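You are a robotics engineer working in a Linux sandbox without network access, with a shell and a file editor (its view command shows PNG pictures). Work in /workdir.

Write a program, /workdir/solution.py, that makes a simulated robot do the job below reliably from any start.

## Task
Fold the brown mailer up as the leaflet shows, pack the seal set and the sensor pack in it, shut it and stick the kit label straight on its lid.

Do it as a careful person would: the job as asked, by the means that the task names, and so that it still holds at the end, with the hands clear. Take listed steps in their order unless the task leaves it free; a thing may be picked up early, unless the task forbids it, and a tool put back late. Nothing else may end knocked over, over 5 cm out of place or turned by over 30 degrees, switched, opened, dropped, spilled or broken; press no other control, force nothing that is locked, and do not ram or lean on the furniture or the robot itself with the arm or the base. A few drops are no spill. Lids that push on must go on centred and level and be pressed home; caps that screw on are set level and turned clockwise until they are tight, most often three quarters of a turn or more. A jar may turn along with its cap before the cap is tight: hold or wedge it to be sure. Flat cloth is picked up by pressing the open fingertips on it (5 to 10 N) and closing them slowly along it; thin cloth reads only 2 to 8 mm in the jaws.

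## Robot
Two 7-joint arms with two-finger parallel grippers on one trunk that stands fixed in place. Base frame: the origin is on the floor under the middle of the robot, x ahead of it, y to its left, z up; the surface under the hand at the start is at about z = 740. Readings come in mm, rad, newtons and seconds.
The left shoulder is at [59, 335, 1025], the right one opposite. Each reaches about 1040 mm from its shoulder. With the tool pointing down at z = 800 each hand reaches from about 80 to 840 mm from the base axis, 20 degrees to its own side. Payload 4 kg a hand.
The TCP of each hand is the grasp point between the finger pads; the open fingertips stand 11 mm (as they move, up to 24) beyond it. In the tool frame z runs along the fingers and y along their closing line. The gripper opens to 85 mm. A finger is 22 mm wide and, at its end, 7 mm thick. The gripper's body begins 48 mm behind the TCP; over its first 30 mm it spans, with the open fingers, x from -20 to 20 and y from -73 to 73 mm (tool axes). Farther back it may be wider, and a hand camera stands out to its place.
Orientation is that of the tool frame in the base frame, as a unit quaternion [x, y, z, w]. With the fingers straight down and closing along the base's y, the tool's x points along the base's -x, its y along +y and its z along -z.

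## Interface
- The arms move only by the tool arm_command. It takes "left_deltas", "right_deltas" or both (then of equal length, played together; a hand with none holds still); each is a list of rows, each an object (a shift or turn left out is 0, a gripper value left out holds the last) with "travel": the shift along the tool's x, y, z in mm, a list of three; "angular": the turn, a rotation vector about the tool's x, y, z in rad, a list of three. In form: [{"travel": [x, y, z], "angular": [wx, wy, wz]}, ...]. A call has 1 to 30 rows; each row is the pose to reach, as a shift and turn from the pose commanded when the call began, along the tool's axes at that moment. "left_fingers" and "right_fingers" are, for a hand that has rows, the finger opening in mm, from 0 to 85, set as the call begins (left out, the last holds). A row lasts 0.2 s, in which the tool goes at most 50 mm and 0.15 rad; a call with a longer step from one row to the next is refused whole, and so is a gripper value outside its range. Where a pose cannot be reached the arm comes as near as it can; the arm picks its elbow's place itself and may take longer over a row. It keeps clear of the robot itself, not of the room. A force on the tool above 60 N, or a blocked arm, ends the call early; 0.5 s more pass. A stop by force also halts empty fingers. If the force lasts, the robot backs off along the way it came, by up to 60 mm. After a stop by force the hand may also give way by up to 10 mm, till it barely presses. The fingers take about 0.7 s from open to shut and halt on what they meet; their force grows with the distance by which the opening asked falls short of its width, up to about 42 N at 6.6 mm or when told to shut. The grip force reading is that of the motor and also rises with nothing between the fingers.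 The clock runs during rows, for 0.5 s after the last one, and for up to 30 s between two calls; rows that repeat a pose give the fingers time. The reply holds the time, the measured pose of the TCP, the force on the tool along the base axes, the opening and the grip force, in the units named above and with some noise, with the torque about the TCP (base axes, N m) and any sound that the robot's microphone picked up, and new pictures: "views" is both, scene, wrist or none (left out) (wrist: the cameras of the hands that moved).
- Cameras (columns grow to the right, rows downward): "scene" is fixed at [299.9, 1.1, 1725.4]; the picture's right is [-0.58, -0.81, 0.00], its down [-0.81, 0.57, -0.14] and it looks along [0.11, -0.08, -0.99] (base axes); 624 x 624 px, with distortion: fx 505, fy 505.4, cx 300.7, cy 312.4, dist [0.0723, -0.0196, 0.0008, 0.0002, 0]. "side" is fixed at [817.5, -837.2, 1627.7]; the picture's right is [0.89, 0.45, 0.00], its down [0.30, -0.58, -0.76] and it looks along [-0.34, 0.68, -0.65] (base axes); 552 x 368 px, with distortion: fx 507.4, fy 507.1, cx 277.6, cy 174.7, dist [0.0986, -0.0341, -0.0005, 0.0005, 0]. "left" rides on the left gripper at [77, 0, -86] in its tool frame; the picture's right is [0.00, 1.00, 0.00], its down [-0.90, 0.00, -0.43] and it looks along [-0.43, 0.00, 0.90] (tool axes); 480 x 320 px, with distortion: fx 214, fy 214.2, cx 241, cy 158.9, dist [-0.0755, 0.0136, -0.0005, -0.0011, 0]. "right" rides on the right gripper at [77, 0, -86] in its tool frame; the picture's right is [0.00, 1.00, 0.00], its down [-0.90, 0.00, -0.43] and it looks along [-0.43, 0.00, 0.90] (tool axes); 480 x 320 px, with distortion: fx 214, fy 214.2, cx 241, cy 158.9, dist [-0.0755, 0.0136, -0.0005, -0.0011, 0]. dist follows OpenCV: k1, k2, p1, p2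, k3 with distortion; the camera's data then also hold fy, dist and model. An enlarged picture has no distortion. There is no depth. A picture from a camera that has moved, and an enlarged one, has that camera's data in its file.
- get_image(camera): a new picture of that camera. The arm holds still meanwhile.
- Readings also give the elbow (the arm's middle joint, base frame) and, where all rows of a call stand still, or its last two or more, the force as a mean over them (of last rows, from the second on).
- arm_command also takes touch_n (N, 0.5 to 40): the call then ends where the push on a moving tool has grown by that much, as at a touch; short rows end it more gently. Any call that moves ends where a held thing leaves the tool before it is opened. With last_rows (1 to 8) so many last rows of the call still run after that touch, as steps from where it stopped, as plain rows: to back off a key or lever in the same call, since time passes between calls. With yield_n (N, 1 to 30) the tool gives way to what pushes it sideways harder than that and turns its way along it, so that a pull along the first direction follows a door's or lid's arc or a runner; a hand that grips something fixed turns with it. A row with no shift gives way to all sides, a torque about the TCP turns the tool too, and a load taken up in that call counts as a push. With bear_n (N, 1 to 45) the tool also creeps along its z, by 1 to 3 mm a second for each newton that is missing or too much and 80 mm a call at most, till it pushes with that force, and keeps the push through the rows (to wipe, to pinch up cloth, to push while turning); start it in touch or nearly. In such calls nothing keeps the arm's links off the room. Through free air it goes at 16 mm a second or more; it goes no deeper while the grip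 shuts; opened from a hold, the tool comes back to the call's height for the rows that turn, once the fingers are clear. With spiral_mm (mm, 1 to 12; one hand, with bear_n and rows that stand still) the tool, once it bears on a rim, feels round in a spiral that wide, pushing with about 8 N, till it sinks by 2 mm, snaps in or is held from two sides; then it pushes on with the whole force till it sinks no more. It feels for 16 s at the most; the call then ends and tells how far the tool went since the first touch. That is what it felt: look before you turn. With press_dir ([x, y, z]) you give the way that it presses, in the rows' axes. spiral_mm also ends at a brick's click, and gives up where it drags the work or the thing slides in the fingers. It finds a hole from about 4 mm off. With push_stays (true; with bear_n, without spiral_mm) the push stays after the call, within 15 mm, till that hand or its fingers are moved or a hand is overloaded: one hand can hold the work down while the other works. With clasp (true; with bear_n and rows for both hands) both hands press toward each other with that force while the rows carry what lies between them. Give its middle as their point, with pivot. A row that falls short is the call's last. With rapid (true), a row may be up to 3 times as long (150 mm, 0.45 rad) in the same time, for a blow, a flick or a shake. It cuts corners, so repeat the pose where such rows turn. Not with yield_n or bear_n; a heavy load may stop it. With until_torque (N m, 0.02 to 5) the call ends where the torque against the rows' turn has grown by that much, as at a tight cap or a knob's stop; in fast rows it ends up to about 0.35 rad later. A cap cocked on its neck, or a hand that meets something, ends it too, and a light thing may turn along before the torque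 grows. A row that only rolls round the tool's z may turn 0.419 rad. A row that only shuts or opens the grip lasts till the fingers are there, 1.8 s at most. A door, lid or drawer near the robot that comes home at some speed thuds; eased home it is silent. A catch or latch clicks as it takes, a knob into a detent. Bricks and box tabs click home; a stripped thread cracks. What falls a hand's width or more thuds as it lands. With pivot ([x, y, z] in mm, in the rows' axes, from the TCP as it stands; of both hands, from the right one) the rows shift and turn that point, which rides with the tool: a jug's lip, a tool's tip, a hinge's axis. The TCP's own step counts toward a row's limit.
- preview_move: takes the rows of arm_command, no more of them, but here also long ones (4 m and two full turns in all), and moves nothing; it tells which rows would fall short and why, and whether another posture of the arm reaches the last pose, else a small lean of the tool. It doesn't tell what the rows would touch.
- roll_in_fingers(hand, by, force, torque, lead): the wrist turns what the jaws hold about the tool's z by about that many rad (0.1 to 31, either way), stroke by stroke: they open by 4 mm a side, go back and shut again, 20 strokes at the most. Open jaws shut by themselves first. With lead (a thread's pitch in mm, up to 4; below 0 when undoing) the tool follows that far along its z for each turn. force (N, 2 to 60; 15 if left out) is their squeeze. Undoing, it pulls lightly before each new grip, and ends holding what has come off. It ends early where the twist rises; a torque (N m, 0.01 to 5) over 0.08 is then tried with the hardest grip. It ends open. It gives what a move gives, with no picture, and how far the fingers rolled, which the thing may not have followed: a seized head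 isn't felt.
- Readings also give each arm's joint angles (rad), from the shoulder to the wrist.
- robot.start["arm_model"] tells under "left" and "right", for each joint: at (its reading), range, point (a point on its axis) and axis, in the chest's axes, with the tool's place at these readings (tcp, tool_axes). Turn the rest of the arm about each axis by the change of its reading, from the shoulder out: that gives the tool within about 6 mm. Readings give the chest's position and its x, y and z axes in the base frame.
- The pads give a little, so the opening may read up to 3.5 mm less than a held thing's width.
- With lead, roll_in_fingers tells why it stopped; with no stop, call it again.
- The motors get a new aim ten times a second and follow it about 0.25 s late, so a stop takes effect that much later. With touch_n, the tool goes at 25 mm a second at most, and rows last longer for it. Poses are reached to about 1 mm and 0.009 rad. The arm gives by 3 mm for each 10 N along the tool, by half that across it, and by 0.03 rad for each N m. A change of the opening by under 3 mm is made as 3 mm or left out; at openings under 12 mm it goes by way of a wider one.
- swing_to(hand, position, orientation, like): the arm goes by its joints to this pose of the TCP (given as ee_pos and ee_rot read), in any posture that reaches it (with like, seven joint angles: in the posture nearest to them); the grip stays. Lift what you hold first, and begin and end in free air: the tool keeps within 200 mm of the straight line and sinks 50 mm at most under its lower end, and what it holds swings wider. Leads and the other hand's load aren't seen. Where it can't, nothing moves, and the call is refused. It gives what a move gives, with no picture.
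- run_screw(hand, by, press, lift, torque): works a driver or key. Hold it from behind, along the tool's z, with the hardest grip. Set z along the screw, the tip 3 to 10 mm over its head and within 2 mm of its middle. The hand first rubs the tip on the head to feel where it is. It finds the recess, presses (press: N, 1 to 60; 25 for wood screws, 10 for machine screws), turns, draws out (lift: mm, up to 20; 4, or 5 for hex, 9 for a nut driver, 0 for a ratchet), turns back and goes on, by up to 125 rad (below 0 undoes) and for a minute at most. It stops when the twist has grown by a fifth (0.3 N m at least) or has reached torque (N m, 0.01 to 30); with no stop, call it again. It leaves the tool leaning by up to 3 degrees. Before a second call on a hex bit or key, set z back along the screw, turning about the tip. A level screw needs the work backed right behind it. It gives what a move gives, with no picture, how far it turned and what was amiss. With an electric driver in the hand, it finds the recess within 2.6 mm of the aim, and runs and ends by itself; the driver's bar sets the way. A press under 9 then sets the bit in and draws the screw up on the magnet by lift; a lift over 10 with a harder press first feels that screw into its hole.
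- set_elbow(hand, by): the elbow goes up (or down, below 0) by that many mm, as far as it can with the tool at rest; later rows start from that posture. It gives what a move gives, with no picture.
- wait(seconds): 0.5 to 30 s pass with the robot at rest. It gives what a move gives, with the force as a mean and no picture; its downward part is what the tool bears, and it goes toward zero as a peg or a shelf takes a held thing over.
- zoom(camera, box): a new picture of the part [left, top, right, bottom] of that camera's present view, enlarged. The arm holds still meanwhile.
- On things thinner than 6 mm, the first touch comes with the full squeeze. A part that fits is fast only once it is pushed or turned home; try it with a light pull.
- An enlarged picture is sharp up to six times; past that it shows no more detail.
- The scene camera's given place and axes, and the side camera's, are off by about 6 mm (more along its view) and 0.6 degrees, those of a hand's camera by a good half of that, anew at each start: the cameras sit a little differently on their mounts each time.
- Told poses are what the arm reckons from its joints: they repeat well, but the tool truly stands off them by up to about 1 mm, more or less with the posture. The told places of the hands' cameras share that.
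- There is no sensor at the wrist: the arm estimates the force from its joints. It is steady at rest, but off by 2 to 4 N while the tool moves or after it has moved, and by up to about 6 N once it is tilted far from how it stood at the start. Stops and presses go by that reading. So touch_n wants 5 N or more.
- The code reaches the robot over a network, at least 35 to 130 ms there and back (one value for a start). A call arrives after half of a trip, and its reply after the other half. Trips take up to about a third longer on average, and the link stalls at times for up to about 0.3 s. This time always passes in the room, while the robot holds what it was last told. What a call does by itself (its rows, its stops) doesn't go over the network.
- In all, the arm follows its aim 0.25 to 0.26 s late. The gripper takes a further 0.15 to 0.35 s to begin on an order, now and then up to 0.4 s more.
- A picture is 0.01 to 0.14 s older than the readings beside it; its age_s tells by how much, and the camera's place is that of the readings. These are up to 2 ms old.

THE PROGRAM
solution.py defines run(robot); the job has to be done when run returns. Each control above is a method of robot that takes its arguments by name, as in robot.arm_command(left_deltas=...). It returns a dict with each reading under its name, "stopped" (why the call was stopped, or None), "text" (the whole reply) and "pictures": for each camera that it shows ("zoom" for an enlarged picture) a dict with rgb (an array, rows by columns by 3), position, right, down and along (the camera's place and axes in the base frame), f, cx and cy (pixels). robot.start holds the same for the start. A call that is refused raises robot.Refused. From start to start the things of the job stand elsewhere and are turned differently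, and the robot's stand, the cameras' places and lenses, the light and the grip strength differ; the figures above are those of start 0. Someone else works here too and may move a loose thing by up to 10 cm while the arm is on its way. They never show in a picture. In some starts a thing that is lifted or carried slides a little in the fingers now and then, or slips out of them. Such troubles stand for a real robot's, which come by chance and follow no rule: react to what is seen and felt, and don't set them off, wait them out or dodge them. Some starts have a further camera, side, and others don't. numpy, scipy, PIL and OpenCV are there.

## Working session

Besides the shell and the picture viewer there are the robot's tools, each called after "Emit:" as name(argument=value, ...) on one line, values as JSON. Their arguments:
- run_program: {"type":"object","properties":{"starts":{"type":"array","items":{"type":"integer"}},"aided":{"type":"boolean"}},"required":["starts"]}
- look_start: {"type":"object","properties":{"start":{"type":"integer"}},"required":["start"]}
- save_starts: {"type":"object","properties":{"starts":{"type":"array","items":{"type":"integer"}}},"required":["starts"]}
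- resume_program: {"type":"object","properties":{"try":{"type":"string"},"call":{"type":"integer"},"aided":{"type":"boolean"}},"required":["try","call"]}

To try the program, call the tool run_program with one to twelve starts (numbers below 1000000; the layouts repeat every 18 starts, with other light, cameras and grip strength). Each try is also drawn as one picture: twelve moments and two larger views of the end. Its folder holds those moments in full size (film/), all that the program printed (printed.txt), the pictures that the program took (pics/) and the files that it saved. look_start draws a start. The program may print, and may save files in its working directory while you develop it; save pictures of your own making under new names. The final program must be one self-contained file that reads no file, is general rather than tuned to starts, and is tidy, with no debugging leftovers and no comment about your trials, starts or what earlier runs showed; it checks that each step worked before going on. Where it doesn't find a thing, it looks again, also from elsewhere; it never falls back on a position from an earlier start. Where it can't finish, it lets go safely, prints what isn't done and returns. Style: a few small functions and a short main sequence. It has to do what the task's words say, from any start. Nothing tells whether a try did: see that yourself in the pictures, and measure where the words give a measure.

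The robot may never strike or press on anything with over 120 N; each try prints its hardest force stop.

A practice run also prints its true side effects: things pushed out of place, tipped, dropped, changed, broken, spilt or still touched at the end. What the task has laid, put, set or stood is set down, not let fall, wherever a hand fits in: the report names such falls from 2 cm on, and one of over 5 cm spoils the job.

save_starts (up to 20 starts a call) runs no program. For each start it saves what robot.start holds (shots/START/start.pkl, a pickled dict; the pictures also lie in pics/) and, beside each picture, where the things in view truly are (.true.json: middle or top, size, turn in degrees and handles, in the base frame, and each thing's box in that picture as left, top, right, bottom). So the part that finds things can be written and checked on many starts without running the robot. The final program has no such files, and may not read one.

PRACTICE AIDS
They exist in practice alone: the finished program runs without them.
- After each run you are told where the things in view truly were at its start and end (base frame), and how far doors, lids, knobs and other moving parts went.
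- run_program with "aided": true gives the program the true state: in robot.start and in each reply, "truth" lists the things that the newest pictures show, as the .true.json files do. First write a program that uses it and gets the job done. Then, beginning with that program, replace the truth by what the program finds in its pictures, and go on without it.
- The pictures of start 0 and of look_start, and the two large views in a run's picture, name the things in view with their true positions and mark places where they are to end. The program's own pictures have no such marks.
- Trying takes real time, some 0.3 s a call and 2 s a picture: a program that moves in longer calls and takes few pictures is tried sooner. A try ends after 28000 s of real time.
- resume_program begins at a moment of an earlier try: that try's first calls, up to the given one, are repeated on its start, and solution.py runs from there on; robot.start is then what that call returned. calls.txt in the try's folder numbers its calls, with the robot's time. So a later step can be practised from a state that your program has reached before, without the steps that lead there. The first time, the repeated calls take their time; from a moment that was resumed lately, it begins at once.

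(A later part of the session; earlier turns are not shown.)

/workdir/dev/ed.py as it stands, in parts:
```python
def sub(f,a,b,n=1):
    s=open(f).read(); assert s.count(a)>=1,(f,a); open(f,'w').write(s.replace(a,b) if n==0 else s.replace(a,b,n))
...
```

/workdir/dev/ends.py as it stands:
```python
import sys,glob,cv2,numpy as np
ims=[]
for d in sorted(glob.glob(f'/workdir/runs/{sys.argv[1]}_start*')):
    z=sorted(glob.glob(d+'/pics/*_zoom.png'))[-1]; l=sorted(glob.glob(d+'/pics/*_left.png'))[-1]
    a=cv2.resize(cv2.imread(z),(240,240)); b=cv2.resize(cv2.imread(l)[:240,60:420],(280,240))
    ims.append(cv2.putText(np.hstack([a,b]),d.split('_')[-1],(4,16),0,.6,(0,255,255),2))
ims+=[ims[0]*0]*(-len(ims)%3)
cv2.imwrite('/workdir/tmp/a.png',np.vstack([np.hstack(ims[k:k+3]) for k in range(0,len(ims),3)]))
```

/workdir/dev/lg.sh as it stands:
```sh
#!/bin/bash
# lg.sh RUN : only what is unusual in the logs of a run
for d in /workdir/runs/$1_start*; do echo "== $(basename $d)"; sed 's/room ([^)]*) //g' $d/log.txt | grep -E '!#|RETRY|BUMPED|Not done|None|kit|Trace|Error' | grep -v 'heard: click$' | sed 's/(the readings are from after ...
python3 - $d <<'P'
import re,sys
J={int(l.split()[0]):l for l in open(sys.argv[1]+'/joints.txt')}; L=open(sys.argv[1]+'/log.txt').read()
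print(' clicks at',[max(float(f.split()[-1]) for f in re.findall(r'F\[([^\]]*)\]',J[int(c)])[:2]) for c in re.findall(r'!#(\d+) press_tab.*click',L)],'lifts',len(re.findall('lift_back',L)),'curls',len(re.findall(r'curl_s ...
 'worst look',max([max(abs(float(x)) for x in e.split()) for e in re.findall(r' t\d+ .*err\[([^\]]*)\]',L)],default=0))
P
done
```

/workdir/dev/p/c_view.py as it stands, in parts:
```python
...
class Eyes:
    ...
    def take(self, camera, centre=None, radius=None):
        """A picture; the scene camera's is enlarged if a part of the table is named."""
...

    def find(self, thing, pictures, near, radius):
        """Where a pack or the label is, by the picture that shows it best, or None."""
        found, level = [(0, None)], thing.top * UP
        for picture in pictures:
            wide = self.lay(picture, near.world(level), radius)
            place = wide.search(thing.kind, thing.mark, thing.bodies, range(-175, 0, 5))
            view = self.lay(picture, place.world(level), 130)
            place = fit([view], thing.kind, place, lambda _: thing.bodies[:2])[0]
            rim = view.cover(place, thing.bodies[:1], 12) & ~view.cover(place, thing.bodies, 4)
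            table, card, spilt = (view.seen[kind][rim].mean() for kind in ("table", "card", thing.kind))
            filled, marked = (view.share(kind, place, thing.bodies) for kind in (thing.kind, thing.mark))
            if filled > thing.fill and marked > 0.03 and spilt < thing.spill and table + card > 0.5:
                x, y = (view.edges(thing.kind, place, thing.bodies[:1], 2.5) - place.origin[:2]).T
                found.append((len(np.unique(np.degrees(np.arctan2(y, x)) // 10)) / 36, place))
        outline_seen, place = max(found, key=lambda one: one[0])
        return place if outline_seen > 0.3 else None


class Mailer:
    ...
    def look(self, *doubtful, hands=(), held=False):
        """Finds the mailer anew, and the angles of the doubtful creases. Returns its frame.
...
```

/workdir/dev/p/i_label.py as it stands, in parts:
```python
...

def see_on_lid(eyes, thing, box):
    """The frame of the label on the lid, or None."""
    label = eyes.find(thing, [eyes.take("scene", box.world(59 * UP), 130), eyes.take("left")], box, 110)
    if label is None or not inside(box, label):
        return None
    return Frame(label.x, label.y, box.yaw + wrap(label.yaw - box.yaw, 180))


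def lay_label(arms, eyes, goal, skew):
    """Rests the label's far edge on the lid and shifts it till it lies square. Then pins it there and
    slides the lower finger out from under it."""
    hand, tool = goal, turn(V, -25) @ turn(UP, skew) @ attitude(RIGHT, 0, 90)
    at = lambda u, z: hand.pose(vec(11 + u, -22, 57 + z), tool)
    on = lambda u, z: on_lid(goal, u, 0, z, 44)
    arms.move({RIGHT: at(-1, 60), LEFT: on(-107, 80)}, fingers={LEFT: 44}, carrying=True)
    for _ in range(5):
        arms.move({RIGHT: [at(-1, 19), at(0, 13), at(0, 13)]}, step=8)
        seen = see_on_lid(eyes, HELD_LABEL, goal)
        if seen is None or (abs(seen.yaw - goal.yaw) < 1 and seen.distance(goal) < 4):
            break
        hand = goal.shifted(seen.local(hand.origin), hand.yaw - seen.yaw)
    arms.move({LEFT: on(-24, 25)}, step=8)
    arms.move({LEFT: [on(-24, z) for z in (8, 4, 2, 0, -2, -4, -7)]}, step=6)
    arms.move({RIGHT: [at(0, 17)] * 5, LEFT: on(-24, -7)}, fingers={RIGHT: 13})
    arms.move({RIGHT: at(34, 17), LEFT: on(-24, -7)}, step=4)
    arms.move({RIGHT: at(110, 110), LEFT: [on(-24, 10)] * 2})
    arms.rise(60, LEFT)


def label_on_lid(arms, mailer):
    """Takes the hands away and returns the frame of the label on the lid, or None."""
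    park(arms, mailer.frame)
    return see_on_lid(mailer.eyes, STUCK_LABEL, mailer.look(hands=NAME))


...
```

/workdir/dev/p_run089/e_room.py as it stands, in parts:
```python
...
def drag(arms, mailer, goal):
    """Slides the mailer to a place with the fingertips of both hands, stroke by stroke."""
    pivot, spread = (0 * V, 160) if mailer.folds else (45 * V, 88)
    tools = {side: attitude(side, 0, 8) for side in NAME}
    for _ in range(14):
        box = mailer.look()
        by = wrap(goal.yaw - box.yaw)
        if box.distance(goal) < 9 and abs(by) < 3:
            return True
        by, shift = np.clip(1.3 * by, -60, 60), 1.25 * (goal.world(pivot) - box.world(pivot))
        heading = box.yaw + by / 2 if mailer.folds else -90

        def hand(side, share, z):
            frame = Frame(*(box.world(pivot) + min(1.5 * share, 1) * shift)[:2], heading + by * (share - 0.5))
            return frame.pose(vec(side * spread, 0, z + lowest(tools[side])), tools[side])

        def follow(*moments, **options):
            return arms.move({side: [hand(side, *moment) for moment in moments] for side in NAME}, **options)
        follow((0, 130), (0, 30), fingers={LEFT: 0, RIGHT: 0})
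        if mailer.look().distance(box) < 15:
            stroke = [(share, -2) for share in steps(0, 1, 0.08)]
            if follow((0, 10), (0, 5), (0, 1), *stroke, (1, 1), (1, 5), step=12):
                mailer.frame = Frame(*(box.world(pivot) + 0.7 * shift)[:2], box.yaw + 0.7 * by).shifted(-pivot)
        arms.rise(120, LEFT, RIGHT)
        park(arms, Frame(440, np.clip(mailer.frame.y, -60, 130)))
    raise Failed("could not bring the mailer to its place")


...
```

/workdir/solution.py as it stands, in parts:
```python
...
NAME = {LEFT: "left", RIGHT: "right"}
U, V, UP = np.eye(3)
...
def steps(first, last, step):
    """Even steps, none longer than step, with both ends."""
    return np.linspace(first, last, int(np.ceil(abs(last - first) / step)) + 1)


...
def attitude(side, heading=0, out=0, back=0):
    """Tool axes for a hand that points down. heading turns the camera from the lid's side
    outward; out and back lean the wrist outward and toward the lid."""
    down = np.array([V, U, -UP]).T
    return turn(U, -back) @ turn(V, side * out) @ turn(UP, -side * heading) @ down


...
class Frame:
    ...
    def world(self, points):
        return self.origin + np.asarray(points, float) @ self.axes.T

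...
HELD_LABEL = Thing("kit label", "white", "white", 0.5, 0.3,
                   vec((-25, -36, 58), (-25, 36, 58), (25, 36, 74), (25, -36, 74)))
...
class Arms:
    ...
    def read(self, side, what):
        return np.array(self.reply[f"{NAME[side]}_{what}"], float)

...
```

```bash
cd /workdir/runs; for d in $(ls -d 08*_start1[0-9][0-9] 090_start*); do s=${d#*start}; echo "$((s%18)) $(grep -m1 -o 'make_room:[0-9]* ([^)]*)' $d/log.txt | cut -d' ' -f2) $(grep -m1 -o 'room (.*' $d/log.txt | cut -c1-22) strokes $(grep -c 'drag:' $d/log.txt)"; done | sort -n | awk '!s[$1]++'
```

```text
0 (369,-28,252) room (385,100,-90) roo strokes 14
1 (348,4,281) room (360,100,-90) roo strokes 14
2 (358,-29,289) room (362,100,-90) roo strokes 12
3 (341,-118,257) room (388,-20,-90) roo strokes 17
4 (406,52,252) room (405,100,-90) roo strokes 12
5 (451,-52,232) room (435,95,-90) room strokes 12
6 (549,12,104) room (395,100,-90) roo strokes 24
7 (332,-89,286) room (405,100,-90) roo strokes 10
8 (366,74,271) room (405,100,-90) roo strokes 10
9   strokes 0
10 (415,-71,252) room (370,100,-90) roo strokes 14
11 (387,19,300) room (382,12,-90) room strokes 12
12 (367,-29,260) room (400,100,-90) roo strokes 12
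13 (457,98,254) room (395,100,-90) roo strokes 10
14 (375,1,241) room (405,100,-90) roo strokes 10
15 (473,-23,254) room (405,100,-90) roo strokes 10
16   strokes 0
17 (334,138,246) room (355,435,-90) roo strokes 14
```

```bash
cd /workdir/runs; ls -d 0[89]*_start* | tr '\n' ' '; for d in $(ls -d 0[789]*_start*); do s=${d#*start}; if [ $((s%18)) = 9 -o $((s%18)) = 16 -o $((s%18)) = 17 ]; then echo "$d $(grep -m1 -o 'make_room:[0-9]* ([^)]*)' $d/log.txt | cut -d' ' -f2) $(grep -m1 -o 'room (.*' $d/log.txt | cut -c1-150)"; fi; done
```

```text
080_start106 081_start106 082_start106 083_start112 083_start113 083_start114 083_start115 083_start116 083_start117 084_start117 085_start117 086_start117 087_start117 088_start117 089_start112 089_start114 089_start118 089_start119 089_start120 089_start121 089_start122 089_start123 090_start124 090_start125 090_start126 090_start127 090_start128 090_start129 090_start130 090_start131 090_start132 090_start133 091_start129 092_start129 093_start129 070_start27  room (365,100,-90) room (385,100,-90) room (358,88,-90) room (405,100,-90) room (455,0,-90) room (435,100,-90) room (540,398,-90)  #29 look_around:553
070_start35  room (358,435,-90) room (355,85,-90) room (320,122,-90) room (405,210,-90) room (455,55,-90) room (428,165,-90) room (540,508,-90) room (760,418,-90) 
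071_start27  
072_start27  room (365,100,-90) room (385,100,-90) room (358,88,-90) room (405,100,-90) room (455,0,-90) room (435,100,-90) room (540,398,-90)  #29 look_around:554
073_start34  room (425,100,-90) room (405,100,-90) room (405,100,-90) room (405,100,-90) room (455,0,-90) room (435,100,-90) room (555,465,-90)    RETRY #62 set th
076_start53  room (352,425,-90) room (355,92,-90) room (320,125,-90) room (405,210,-90) room (440,210,-90) room (455,55,-90) room (428,165,-90) room (540,508,-90) 
079_start106 (493,166,258) room (405,100,-90) room (405,100,-90) room (405,100,-90) room (405,100,-90) room (440,100,-90) room (455,0,-90) room (435,100,-90) room (552,468,-90) 
079_start107 (336,136,246) room (355,405,-90) room (358,88,-90) room (322,128,-90) room (405,210,-90) room (428,210,-90) room (455,55,-90) room (430,165,-90) room (540,508,-90) 
080_start106  
081_start106  
082_start106  
083_start117 (436,-106,277) room (365,40,-90) room (385,100,-90) room (358,85,-90) room (405,100,-90) room (440,100,-90) room (455,0,-90) room (435,100,-90) room (540,398,-90)  #
084_start117  
085_start117  
086_start117  
087_start117  
088_start117  
090_start124 (490,165,258) room (448,112,-90) room (420,100,-90) room (405,100,-90) room (405,100,-90) room (440,100,-90) room (455,0,-90) room (435,100,-90) room (555,465,-90) 
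090_start125 (334,138,246) room (355,435,-90) room (358,92,-90) room (322,128,-90) room (405,205,-90) room (440,205,-90) room (455,50,-90) room (432,160,-90) room (540,502,-90) 
```

```bash
cd /workdir/dev; cp -r p p_run090; python3 - <<'P'
from ed import *
sub('p/e_room.py','''    pivot, spread = (0 * V, 160) if mailer.folds else (45 * V, 88)
    tools = {side: attitude(side, 0, 8) for side in NAME}
''','''    pivot, spread, out = (0 * V, 160, 8) if mailer.folds else (45 * V, 88, 0)
    tools = {side: attitude(side, 0, out) for side in NAME}
''')
sub('p/c_view.py','''    def find(self, thing, pictures, near, radius):
        """Where a pack or the label is, by the picture that shows it best, or None."""''','''    def find(self, thing, pictures, near, radius, yaws=range(-175, 0, 5)):
        """Where a pack or the label is, by the picture that shows it best, or None."""''')
sub('p/c_view.py','thing.bodies, range(-175, 0, 5))','thing.bodies, yaws)')
sub('p/i_label.py','''def see_on_lid(eyes, thing, box):
    """The frame of the label on the lid, or None."""
    label = eyes.find(thing, [eyes.take("scene", box.world(59 * UP), 130), eyes.take("left")], box, 110)
''','''def see_on_lid(eyes, thing, box, askew):
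    """The frame of the label on the lid, where it is turned by so much at most, or None."""
    pictures = [eyes.take("scene", box.world(59 * UP), 130), eyes.take("left")]
    label = eyes.find(thing, pictures, box, 110, box.yaw + steps(-askew, askew, 5))
''')
sub('p/i_label.py','see_on_lid(eyes, HELD_LABEL, goal)','see_on_lid(eyes, HELD_LABEL, goal, 25)')
sub('p/i_label.py','mailer.look(hands=NAME))','mailer.look(hands=NAME), 90)')
P
./mk.sh p/*.py spy.py t1.py; python3 -c "import ast;ast.parse(open('/workdir/solution.py').read())"
```

```text
(no output)
```

Emit:
run_program(starts=[124,147,150,151,143,149])

```text
start 124: the program ran to its end; ended at 872 s after 464 calls; force stops 0; side effects: none; picture: runs/094_start124/film.png
truly, at the start (base frame, mm): brown mailer middle [490.0, 165.0, 741.0], turned -102.0 degrees; seal set middle [579.0, 488.0, 748.0], turned -169.0 degrees; brown mailer inside top [494.0, 164.0, 743.0], turned -102.0 degrees; sensor pack middle [739.0, 391.0, 748.0], turned -7.0 degrees; kit label middle [566.0, -307.0, 815.0], turned -87.0 degrees; brown mailer left inner wall middle [527.0, 341.0, 741.0], turned to -0.0 degrees (shut 90.0, open 0.0); brown mailer left wall top middle [521.0, 311.0, 741.0], turned to -0.0 degrees (shut 90.0, open 0.0); brown mailer left outer wall middle [514.0, 279.0, 741.0], turned to -0.0 degrees (shut 90.0, open 0.0); brown mailer left front ear middle [435.0, 286.0, 741.0], turned to -0.0 degrees (shut 90.0, open 0.0); brown mailer left back ear middle [589.0, 254.0, 741.0], turned to 0.0 degrees (shut 90.0, open 0.0); brown mailer right inner wall middle [453.0, -11.0, 741.0], turned to -0.0 degrees (shut 90.0, open 0.0); brown mailer right wall top middle [459.0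, 19.0, 741.0], turned to -0.0 degrees (shut 90.0, open 0.0); brown mailer right front ear middle [391.0, 76.0, 741.0], turned to -0.0 degrees (shut 90.0, open 0.0); brown mailer right outer wall middle [466.0, 51.0, 741.0], turned to -0.0 degrees (shut 90.0, open 0.0); brown mailer left lid wing middle [665.0, 228.0, 741.0], turned to 0.0 degrees (shut 90.0, open 0.0); brown mailer front wall middle [412.0, 181.0, 741.0], turned to 0.0 degrees (shut 90.0, open 0.0)
truly, at the end (base frame, mm): brown mailer middle [415.0, 90.0, 741.0], turned -87.0 degrees; seal set middle [419.0, 62.0, 751.0], turned -178.0 degrees; brown mailer inside top [419.0, 90.0, 743.0], turned -87.0 degrees; sensor pack middle [414.0, 131.0, 751.0], turned 2.0 degrees; kit label middle [417.0, 68.0, 798.0], turned -86.0 degrees; brown mailer right wall top middle [419.0, 5.0, 799.0], turned to 80.7 degrees (shut 90.0, open 0.0); brown mailer left wall top middle [411.0, 175.0, 799.0], turned to 82.5 degrees (shut 90.0, open 0.0); brown mailer right outer wall middle [419.0, 2.0, 770.0], turned to 89.6 degrees (shut 90.0, open 0.0); brown mailer left outer wall middle [411.0, 178.0, 770.0], turned to 89.6 degrees (shut 90.0, open 0.0); brown mailer right inner wall middle [419.0, 9.0, 772.0], turned to 98.4 degrees (shut 90.0, open 0.0); brown mailer right front ear middle [390.0, 4.0, 769.0], turned to 89.4 degrees (shut 90.0, open 0.0); brown mailer left inner wall middle [411.0, 171.0, 772.0], turned to 96.7 degrees (shut 90.0, open 0.0); brown mailer right back ear middle [448.0, 6.0, 768.0], turned to 89.5 degrees (shut 90.0, open 0.0); brown mailer left front ear middle [382.0, 174.0, 769.0], turned to 89.4 degrees (shut 90.0, open 0.0); brown mailer left back ear middle [440.0, 176.0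, 768.0], turned to 89.5 degrees (shut 90.0, open 0.0); brown mailer right lid wing middle [420.0, 18.0, 776.0], turned to 102.8 degrees (shut 90.0, open 0.0)
truly, parts that move: brown mailer left inner wall turns from 90 (shut) to 0 (open) degrees: -0 at the start, -0 to 108.3 on the way, 96.7 at the end; brown mailer left wall top turns from 90 (shut) to 0 (open) degrees: -0 at the start, -0.4 to 98.3 on the way, 82.5 at the end; brown mailer left outer wall turns from 90 (shut) to 0 (open) degrees: -0 at the start, -3.2 to 89.9 on the way, 89.6 at the end; brown mailer left front ear turns from 90 (shut) to 0 (open) degrees: -0 at the start, -59 to 166.6 on the way, 89.4 at the end; brown mailer left back ear turns from 90 (shut) to 0 (open) degrees: 0 at the start, -40.1 to 170.4 on the way, 89.5 at the end; brown mailer right inner wall turns from 90 (shut) to 0 (open) degrees: -0 at the start, -0 to 130.6 on the way, 98.4 at the end; brown mailer right wall top turns from 90 (shut) to 0 (open) degrees: -0 at the start, -2.7 to 84.6 on the way, 80.7 at the end; brown mailer right front ear turns from 90 (shut) to 0 (open) degrees: -0 at the start, -59 to 168.6 on the way, 89.4 at the end
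 #464 see_on_lid:1247 kit  (417,68,-86) err

start 147: the program ran to its end; ended at 882 s after 478 calls; force stops 0; side effects: none; picture: runs/094_start147/film.png
truly, at the start (base frame, mm): brown mailer middle [340.0, -116.0, 741.0], turned -103.0 degrees; seal set middle [569.0, 50.0, 748.0], turned -91.0 degrees; brown mailer inside top [344.0, -117.0, 743.0], turned -103.0 degrees; sensor pack middle [483.0, 130.0, 748.0], turned -122.0 degrees; kit label middle [465.0, -415.0, 815.0], turned -127.0 degrees; brown mailer left inner wall middle [380.0, 59.0, 741.0], turned to -0.0 degrees (shut 90.0, open 0.0); brown mailer left wall top middle [373.0, 29.0, 741.0], turned to -0.0 degrees (shut 90.0, open 0.0); brown mailer left back ear middle [440.0, -29.0, 741.0], turned to 0.0 degrees (shut 90.0, open 0.0); brown mailer left outer wall middle [366.0, -2.0, 741.0], turned to -0.0 degrees (shut 90.0, open 0.0); brown mailer left lid wing middle [517.0, -56.0, 741.0], turned to 0.0 degrees (shut 90.0, open 0.0); brown mailer left front ear middle [287.0, 6.0, 741.0], turned to -0.0 degrees (shut 90.0, open 0.0); brown mailer right lid wing middle [473.0, -247.0, 741.0], turned to 0.0 degrees (shut 90.0, open 0.0); brown mailer back wall middle [418.0, -134.0, 741.0], turned to -0.0 degrees (shut 90.0, open 0.0); brown mailer right back ear middle [393.0, -239.0, 741.0], turned to 0.0 degrees (shut 90.0, open 0.0); brown mailer lid middle [495.0, -152.0, 741.0], turned to -0.0 degrees (shut 90.0, open 0.0); label dispenser middle [533.0, -466.0, 797.0], turned -127.0 degrees
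truly, at the end (base frame, mm): brown mailer middle [419.0, 87.0, 741.0], turned -87.0 degrees; seal set middle [421.0, 58.0, 751.0], turned -176.0 degrees; brown mailer inside top [423.0, 87.0, 743.0], turned -87.0 degrees; sensor pack middle [417.0, 127.0, 751.0], turned -179.0 degrees; kit label middle [421.0, 66.0, 798.0], turned -86.0 degrees; brown mailer right wall top middle [423.0, 2.0, 799.0], turned to 75.3 degrees (shut 90.0, open 0.0); brown mailer left wall top middle [415.0, 172.0, 799.0], turned to 88.8 degrees (shut 90.0, open 0.0); brown mailer right outer wall middle [423.0, -1.0, 770.0], turned to 89.7 degrees (shut 90.0, open 0.0); brown mailer left outer wall middle [415.0, 176.0, 770.0], turned to 89.5 degrees (shut 90.0, open 0.0); brown mailer right inner wall middle [423.0, 6.0, 773.0], turned to 103.8 degrees (shut 90.0, open 0.0); brown mailer left inner wall middle [415.0, 168.0, 771.0], turned to 90.5 degrees (shut 90.0, open 0.0); brown mailer right front ear middle [394.0, 1.0, 769.0], turned to 89.5 degrees (shut 90.0, open 0.0); brown mailer left front ear middle [386.0, 171.0, 769.0], turned to 89.4 degrees (shut 90.0, open 0.0); brown mailer right back ear middle [452.0, 3.0, 768.0], turned to 89.5 degrees (shut 90.0, open 0.0); brown mailer left back ear middle [444.0, 173.0, 768.0], turned to 89.4 degrees (shut 90.0, open 0.0); brown mailer right lid wing middle [424.0, 15.0, 776.0], turned to 102.8 degrees (shut 90.0, open 0.0)
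truly, parts that move: brown mailer left inner wall turns from 90 (shut) to 0 (open) degrees: -0 at the start, -0 to 136.2 on the way, 90.5 at the end; brown mailer left wall top turns from 90 (shut) to 0 (open) degrees: -0 at the start, -0.5 to 91.4 on the way, 88.8 at the end; brown mailer left back ear turns from 90 (shut) to 0 (open) degrees: 0 at the start, -42.3 to 169.1 on the way, 89.4 at the end; brown mailer left outer wall turns from 90 (shut) to 0 (open) degrees: -0 at the start, -3.9 to 90.6 on the way, 89.5 at the end; brown mailer left lid wing turns from 90 (shut) to 0 (open) degrees: 0 at the start, 0 to 172 on the way, 103.2 at the end; brown mailer left front ear turns from 90 (shut) to 0 (open) degrees: -0 at the start, -47.6 to 168.3 on the way, 89.4 at the end; brown mailer right lid wing turns from 90 (shut) to 0 (open) degrees: 0 at the start, 0 to 172 on the way, 102.8 at the end; brown mailer back wall turns from 90 (shut) to 0 (open) degrees: -0 at the start, -1.4 to 154.7 on the way, 91.1 at the end
 #478 see_on_lid:1247 kit  (420,64,-86) err

start 150: the program ran to its end; ended at 1009 s after 536 calls; force stops 0; side effects: none; picture: runs/094_start150/film.png
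truly, at the start (base frame, mm): brown mailer middle [549.0, 12.0, 741.0], turned 105.0 degrees; seal set middle [328.0, 288.0, 748.0], turned -137.0 degrees; brown mailer inside top [545.0, 11.0, 743.0], turned 105.0 degrees; sensor pack middle [527.0, 354.0, 748.0], turned 108.0 degrees; kit label middle [507.0, -370.0, 815.0], turned -59.0 degrees; brown mailer left lid wing middle [420.0, -123.0, 741.0], turned to 0.0 degrees (shut 90.0, open 0.0); brown mailer right inner wall middle [504.0, 186.0, 741.0], turned to -0.0 degrees (shut 90.0, open 0.0); brown mailer left back ear middle [500.0, -112.0, 741.0], turned to 0.0 degrees (shut 90.0, open 0.0); brown mailer right wall top middle [512.0, 156.0, 741.0], turned to -0.0 degrees (shut 90.0, open 0.0); brown mailer lid middle [396.0, -28.0, 741.0], turned to -0.0 degrees (shut 90.0, open 0.0); brown mailer back wall middle [472.0, -8.0, 741.0], turned to -0.0 degrees (shut 90.0, open 0.0); brown mailer right outer wall middle [520.0, 125.0, 741.0], turned to -0.0 degrees (shut 90.0, open 0.0); brown mailer left outer wall middle [579.0, -102.0, 741.0], turned to -0.0 degrees (shut 90.0, open 0.0); brown mailer tuck flap middle [323.0, -47.0, 741.0], turned to -0.0 degrees (shut 90.0, open 0.0); brown mailer left wall top middle [587.0, -132.0, 741.0], turned to -0.0 degrees (shut 90.0, open 0.0); brown mailer right back ear middle [446.0, 96.0, 741.0], turned to 0.0 degrees (shut 90.0, open 0.0)
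truly, at the end (base frame, mm): brown mailer middle [419.0, 92.0, 741.0], turned -87.0 degrees; seal set middle [424.0, 63.0, 751.0], turned -177.0 degrees; brown mailer inside top [423.0, 92.0, 743.0], turned -87.0 degrees; sensor pack middle [423.0, 132.0, 751.0], turned 1.0 degrees; kit label middle [420.0, 71.0, 798.0], turned -87.0 degrees; brown mailer left wall top middle [415.0, 177.0, 799.0], turned to 81.2 degrees (shut 90.0, open 0.0); brown mailer right wall top middle [424.0, 7.0, 799.0], turned to 81.3 degrees (shut 90.0, open 0.0); brown mailer left outer wall middle [415.0, 180.0, 770.0], turned to 89.6 degrees (shut 90.0, open 0.0); brown mailer right outer wall middle [424.0, 3.0, 770.0], turned to 89.6 degrees (shut 90.0, open 0.0); brown mailer left inner wall middle [415.0, 173.0, 772.0], turned to 98.0 degrees (shut 90.0, open 0.0); brown mailer right inner wall middle [423.0, 11.0, 772.0], turned to 97.9 degrees (shut 90.0, open 0.0); brown mailer left front ear middle [386.0, 175.0, 769.0], turned to 89.4 degrees (shut 90.0, open 0.0); brown mailer left back ear middle [444.0, 178.0, 768.0], turned to 89.5 degrees (shut 90.0, open 0.0); brown mailer right front ear middle [394.0, 5.0, 769.0], turned to 89.4 degrees (shut 90.0, open 0.0); brown mailer right back ear middle [452.0, 8.0, 768.0], turned to 89.5 degrees (shut 90.0, open 0.0); brown mailer left lid wing middle [417.0, 164.0, 776.0], turned to 103.1 degrees (shut 90.0, open 0.0)
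truly, parts that move: brown mailer left lid wing turns from 90 (shut) to 0 (open) degrees: 0 at the start, 0 to 172 on the way, 103.1 at the end; brown mailer right inner wall turns from 90 (shut) to 0 (open) degrees: -0 at the start, -0 to 132.1 on the way, 97.9 at the end; brown mailer left back ear turns from 90 (shut) to 0 (open) degrees: 0 at the start, -44.3 to 170.7 on the way, 89.5 at the end; brown mailer right wall top turns from 90 (shut) to 0 (open) degrees: -0 at the start, -2.3 to 84.2 on the way, 81.3 at the end; brown mailer lid turns from 90 (shut) to 0 (open) degrees: -0 at the start, -5 to 91.5 on the way, 91.5 at the end; brown mailer back wall turns from 90 (shut) to 0 (open) degrees: -0 at the start, -1.4 to 155.5 on the way, 91.1 at the end; brown mailer right outer wall turns from 90 (shut) to 0 (open) degrees: -0 at the start, -1.3 to 90.5 on the way, 89.6 at the end; brown mailer left outer wall turns from 90 (shut) to 0 (open) degrees: -0 at the start, -3.5 to 90.4 on the way, 89.6 at the end
 #536 see_on_lid:1247 kit  (420,71,-86) err

start 151: the program ran to its end; ended at 856 s after 449 calls; force stops 0; side effects: none; picture: runs/094_start151/film.png
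truly, at the start (base frame, mm): brown mailer middle [332.0, -89.0, 741.0], turned -74.0 degrees; seal set middle [362.0, 184.0, 748.0], turned 19.0 degrees; brown mailer inside top [336.0, -88.0, 743.0], turned -74.0 degrees; sensor pack middle [614.0, 227.0, 748.0], turned 106.0 degrees; kit label middle [497.0, -364.0, 815.0], turned -69.0 degrees; label dispenser middle [576.0, -333.0, 797.0], turned -69.0 degrees; brown mailer left lid wing middle [459.0, 48.0, 741.0], turned to 0.0 degrees (shut 90.0, open 0.0); brown mailer right lid wing middle [512.0, -140.0, 741.0], turned to 0.0 degrees (shut 90.0, open 0.0); brown mailer right back ear middle [437.0, -172.0, 741.0], turned to 0.0 degrees (shut 90.0, open 0.0); brown mailer right wall top middle [373.0, -233.0, 741.0], turned to -0.0 degrees (shut 90.0, open 0.0); brown mailer right inner wall middle [381.0, -263.0, 741.0], turned to -0.0 degrees (shut 90.0, open 0.0); brown mailer left back ear middle [379.0, 35.0, 741.0], turned to 0.0 degrees (shut 90.0, open 0.0); brown mailer right outer wall middle [364.0, -202.0, 741.0], turned to -0.0 degrees (shut 90.0, open 0.0); brown mailer lid middle [485.0, -46.0, 741.0], turned to -0.0 degrees (shut 90.0, open 0.0); brown mailer tuck flap middle [557.0, -26.0, 741.0], turned to -0.0 degrees (shut 90.0, open 0.0); brown mailer back wall middle [410.0, -68.0, 741.0], turned to -0.0 degrees (shut 90.0, open 0.0)
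truly, at the end (base frame, mm): brown mailer middle [423.0, 92.0, 741.0], turned -87.0 degrees; seal set middle [428.0, 62.0, 751.0], turned 4.0 degrees; brown mailer inside top [427.0, 93.0, 743.0], turned -87.0 degrees; sensor pack middle [425.0, 132.0, 751.0], turned 1.0 degrees; kit label middle [426.0, 73.0, 798.0], turned -86.0 degrees; brown mailer right wall top middle [427.0, 7.0, 799.0], turned to 83.8 degrees (shut 90.0, open 0.0); brown mailer left wall top middle [419.0, 177.0, 799.0], turned to 77.5 degrees (shut 90.0, open 0.0); brown mailer right outer wall middle [427.0, 4.0, 770.0], turned to 89.5 degrees (shut 90.0, open 0.0); brown mailer left outer wall middle [419.0, 181.0, 770.0], turned to 89.6 degrees (shut 90.0, open 0.0); brown mailer right inner wall middle [427.0, 11.0, 772.0], turned to 95.4 degrees (shut 90.0, open 0.0); brown mailer left inner wall middle [419.0, 174.0, 772.0], turned to 101.6 degrees (shut 90.0, open 0.0); brown mailer right front ear middle [398.0, 6.0, 769.0], turned to 89.4 degrees (shut 90.0, open 0.0); brown mailer right back ear middle [456.0, 9.0, 768.0], turned to 89.5 degrees (shut 90.0, open 0.0); brown mailer left front ear middle [390.0, 176.0, 769.0], turned to 89.5 degrees (shut 90.0, open 0.0); brown mailer left back ear middle [447.0, 179.0, 768.0], turned to 89.5 degrees (shut 90.0, open 0.0); brown mailer right lid wing middle [428.0, 20.0, 776.0], turned to 102.8 degrees (shut 90.0, open 0.0)
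truly, parts that move: brown mailer left lid wing turns from 90 (shut) to 0 (open) degrees: 0 at the start, 0 to 172 on the way, 103.1 at the end; brown mailer right lid wing turns from 90 (shut) to 0 (open) degrees: 0 at the start, 0 to 172 on the way, 102.8 at the end; brown mailer right back ear turns from 90 (shut) to 0 (open) degrees: 0 at the start, -42.3 to 165.1 on the way, 89.5 at the end; brown mailer right wall top turns from 90 (shut) to 0 (open) degrees: -0 at the start, -0.9 to 86.6 on the way, 83.8 at the end; brown mailer right inner wall turns from 90 (shut) to 0 (open) degrees: -0 at the start, -0 to 120.6 on the way, 95.4 at the end; brown mailer left back ear turns from 90 (shut) to 0 (open) degrees: 0 at the start, -42.3 to 167.9 on the way, 89.5 at the end; brown mailer right outer wall turns from 90 (shut) to 0 (open) degrees: -0 at the start, -1.2 to 90.5 on the way, 89.5 at the end; brown mailer lid turns from 90 (shut) to 0 (open) degrees: -0 at the start, -3.4 to 91.5 on the way, 91.5 at the end
 #449 see_on_lid:1247 kit  (425,71,-86) err

start 143: the program ran to its end; ended at 896 s after 490 calls; force stops 0; side effects: none; picture: runs/094_start143/film.png
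truly, at the start (base frame, mm): brown mailer middle [333.0, 135.0, 741.0], turned -114.0 degrees; seal set middle [328.0, 447.0, 748.0], turned 61.0 degrees; brown mailer inside top [337.0, 134.0, 743.0], turned -114.0 degrees; sensor pack middle [561.0, 332.0, 748.0], turned -119.0 degrees; kit label middle [390.0, -220.0, 815.0], turned -72.0 degrees; brown mailer right back ear middle [362.0, 6.0, 741.0], turned to 0.0 degrees (shut 90.0, open 0.0); brown mailer right lid wing middle [440.0, -18.0, 741.0], turned to 0.0 degrees (shut 90.0, open 0.0); brown mailer right outer wall middle [286.0, 28.0, 741.0], turned to -0.0 degrees (shut 90.0, open 0.0); brown mailer right wall top middle [274.0, -1.0, 741.0], turned to -0.0 degrees (shut 90.0, open 0.0); brown mailer right inner wall middle [261.0, -29.0, 741.0], turned to -0.0 degrees (shut 90.0, open 0.0); brown mailer back wall middle [407.0, 103.0, 741.0], turned to -0.0 degrees (shut 90.0, open 0.0); label dispenser middle [471.0, -194.0, 797.0], turned -72.0 degrees; brown mailer lid middle [478.0, 72.0, 741.0], turned to -0.0 degrees (shut 90.0, open 0.0); brown mailer left inner wall middle [405.0, 300.0, 741.0], turned to -0.0 degrees (shut 90.0, open 0.0); brown mailer right front ear middle [218.0, 68.0, 741.0], turned to -0.0 degrees (shut 90.0, open 0.0); brown mailer tuck flap middle [547.0, 42.0, 741.0], turned to -0.0 degrees (shut 90.0, open 0.0)
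truly, at the end (base frame, mm): brown mailer middle [420.0, 155.0, 741.0], turned -87.0 degrees; seal set middle [424.0, 125.0, 751.0], turned 4.0 degrees; brown mailer inside top [424.0, 155.0, 743.0], turned -87.0 degrees; sensor pack middle [421.0, 194.0, 751.0], turned -178.0 degrees; kit label middle [419.0, 134.0, 798.0], turned -87.0 degrees; label dispenser middle [471.0, -194.0, 797.0], turned -72.0 degrees; brown mailer left wall top middle [415.0, 240.0, 799.0], turned to 81.9 degrees (shut 90.0, open 0.0); brown mailer right wall top middle [425.0, 70.0, 799.0], turned to 77.7 degrees (shut 90.0, open 0.0); brown mailer left outer wall middle [415.0, 243.0, 770.0], turned to 89.6 degrees (shut 90.0, open 0.0); brown mailer right outer wall middle [425.0, 66.0, 770.0], turned to 89.6 degrees (shut 90.0, open 0.0); brown mailer left inner wall middle [415.0, 236.0, 772.0], turned to 97.3 degrees (shut 90.0, open 0.0); brown mailer right inner wall middle [425.0, 73.0, 772.0], turned to 101.4 degrees (shut 90.0, open 0.0); brown mailer left front ear middle [385.0, 238.0, 769.0], turned to 89.4 degrees (shut 90.0, open 0.0); brown mailer left back ear middle [443.0, 241.0, 768.0], turned to 89.5 degrees (shut 90.0, open 0.0); brown mailer right front ear middle [396.0, 68.0, 769.0], turned to 89.5 degrees (shut 90.0, open 0.0); brown mailer right back ear middle [453.0, 71.0, 768.0], turned to 89.5 degrees (shut 90.0, open 0.0)
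truly, parts that move: brown mailer right back ear turns from 90 (shut) to 0 (open) degrees: 0 at the start, -45.3 to 171.5 on the way, 89.5 at the end; brown mailer right lid wing turns from 90 (shut) to 0 (open) degrees: 0 at the start, 0 to 172 on the way, 102.9 at the end; brown mailer right outer wall turns from 90 (shut) to 0 (open) degrees: -0 at the start, -1.3 to 90.5 on the way, 89.6 at the end; brown mailer right wall top turns from 90 (shut) to 0 (open) degrees: -0 at the start, -2.2 to 80.3 on the way, 77.7 at the end; brown mailer right inner wall turns from 90 (shut) to 0 (open) degrees: -0 at the start, -0 to 129.8 on the way, 101.4 at the end; brown mailer back wall turns from 90 (shut) to 0 (open) degrees: -0 at the start, -1.4 to 155.7 on the way, 91.1 at the end; brown mailer lid turns from 90 (shut) to 0 (open) degrees: -0 at the start, -5.6 to 91.5 on the way, 91.5 at the end; brown mailer left inner wall turns from 90 (shut) to 0 (open) degrees: -0 at the start, -0 to 110.3 on the way, 97.3 at the end
 #490 see_on_lid:1247 kit  (421,133,-87) err

start 149: the program ran to its end; ended at 868 s after 465 calls; force stops 0; side effects: none; picture: runs/094_start149/film.png
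truly, at the start (base frame, mm): brown mailer middle [450.0, -52.0, 741.0], turned -128.0 degrees; seal set middle [667.0, 173.0, 748.0], turned -129.0 degrees; brown mailer inside top [454.0, -54.0, 743.0], turned -128.0 degrees; sensor pack middle [611.0, 409.0, 748.0], turned -58.0 degrees; kit label middle [550.0, -387.0, 815.0], turned -72.0 degrees; brown mailer right lid wing middle [516.0, -226.0, 741.0], turned to 0.0 degrees (shut 90.0, open 0.0); brown mailer right back ear middle [447.0, -185.0, 741.0], turned to 0.0 degrees (shut 90.0, open 0.0); brown mailer lid middle [575.0, -149.0, 741.0], turned to -0.0 degrees (shut 90.0, open 0.0); label dispenser middle [631.0, -360.0, 797.0], turned -72.0 degrees; brown mailer back wall middle [514.0, -101.0, 741.0], turned to -0.0 degrees (shut 90.0, open 0.0); brown mailer tuck flap middle [634.0, -195.0, 741.0], turned to -0.0 degrees (shut 90.0, open 0.0); brown mailer right outer wall middle [379.0, -144.0, 741.0], turned to -0.0 degrees (shut 90.0, open 0.0); brown mailer right wall top middle [359.0, -169.0, 741.0], turned to -0.0 degrees (shut 90.0, open 0.0); brown mailer right inner wall middle [340.0, -194.0, 741.0], turned to -0.0 degrees (shut 90.0, open 0.0); brown mailer left front ear middle [454.0, 81.0, 741.0], turned to -0.0 degrees (shut 90.0, open 0.0); brown mailer left inner wall middle [561.0, 90.0, 741.0], turned to -0.0 degrees (shut 90.0, open 0.0)
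truly, at the end (base frame, mm): brown mailer middle [416.0, 91.0, 741.0], turned -86.0 degrees; seal set middle [420.0, 61.0, 751.0], turned -177.0 degrees; brown mailer inside top [420.0, 91.0, 743.0], turned -86.0 degrees; sensor pack middle [417.0, 131.0, 751.0], turned 2.0 degrees; kit label middle [420.0, 70.0, 798.0], turned -86.0 degrees; brown mailer right wall top middle [422.0, 6.0, 799.0], turned to 78.4 degrees (shut 90.0, open 0.0); brown mailer left wall top middle [411.0, 176.0, 799.0], turned to 78.6 degrees (shut 90.0, open 0.0); brown mailer right outer wall middle [422.0, 3.0, 770.0], turned to 89.6 degrees (shut 90.0, open 0.0); brown mailer left outer wall middle [410.0, 179.0, 770.0], turned to 89.6 degrees (shut 90.0, open 0.0); brown mailer right inner wall middle [421.0, 10.0, 772.0], turned to 100.7 degrees (shut 90.0, open 0.0); brown mailer left inner wall middle [411.0, 172.0, 772.0], turned to 100.5 degrees (shut 90.0, open 0.0); brown mailer right front ear middle [392.0, 4.0, 769.0], turned to 89.5 degrees (shut 90.0, open 0.0); brown mailer left front ear middle [381.0, 174.0, 769.0], turned to 89.5 degrees (shut 90.0, open 0.0); brown mailer right back ear middle [450.0, 8.0, 768.0], turned to 89.5 degrees (shut 90.0, open 0.0); brown mailer left back ear middle [439.0, 178.0, 768.0], turned to 89.5 degrees (shut 90.0, open 0.0); brown mailer right lid wing middle [422.0, 19.0, 776.0], turned to 102.9 degrees (shut 90.0, open 0.0)
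truly, parts that move: brown mailer right lid wing turns from 90 (shut) to 0 (open) degrees: 0 at the start, 0 to 172 on the way, 102.9 at the end; brown mailer right back ear turns from 90 (shut) to 0 (open) degrees: 0 at the start, -43.8 to 167.9 on the way, 89.5 at the end; brown mailer lid turns from 90 (shut) to 0 (open) degrees: -0 at the start, -2.9 to 91.5 on the way, 91.5 at the end; brown mailer back wall turns from 90 (shut) to 0 (open) degrees: -0 at the start, -1.4 to 155.2 on the way, 91.1 at the end; brown mailer tuck flap turns from 90 (shut) to 0 (open) degrees: -0 at the start, -0 to 116 on the way, 88 at the end; brown mailer right outer wall turns from 90 (shut) to 0 (open) degrees: -0 at the start, -1.2 to 90.5 on the way, 89.6 at the end; brown mailer right wall top turns from 90 (shut) to 0 (open) degrees: -0 at the start, -2.4 to 81.1 on the way, 78.4 at the end; brown mailer right inner wall turns from 90 (shut) to 0 (open) degrees: -0 at the start, -0 to 132.5 on the way, 100.7 at the end
 #465 see_on_lid:1247 kit  (419,70,-86) err
```

```bash
cd /workdir/dev; ./lg.sh 094 | grep -v 'kit\|aside\|heard: click'; python3 ends.py 094; ls /workdir /workdir/tmp | head -60
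```

```text
== 094_start124
 clicks at [48.0, 15.0] lifts 2 curls 2 worst look 0
== 094_start143
 #23 look_around:594 seal None err
 clicks at [30.0, 2.0] lifts 2 curls 2 worst look 0
== 094_start147
 clicks at [32.0, 2.0] lifts 2 curls 2 worst look 0
== 094_start149
 clicks at [47.0, 24.0] lifts 2 curls 2 worst look 0
== 094_start150
 clicks at [52.0, 7.0] lifts 2 curls 2 worst look 0
== 094_start151
 clicks at [56.0, 18.0] lifts 2 curls 2 worst look 0
/workdir:
dev
pics
runs
shots
solution.py
start0
tmp

/workdir/tmp:
a.png
b.png
cams.py
d1.py
d2.py
d3.py
d4.py
dev_backup1
fstat.pkl
geo.py
hue.py
o.png
o.txt
p_backup2
p_backup3
q.py
rect.png
rect.py
sheet.png
sheet0.png
sheet1.png
sheet2.png
steps.png
stress.pkl
sweeps.pkl
tab.py
top.png
top.py
top2.py
v1.py
v2.py
v3.py
v4.py
v5.py
v6.py
```

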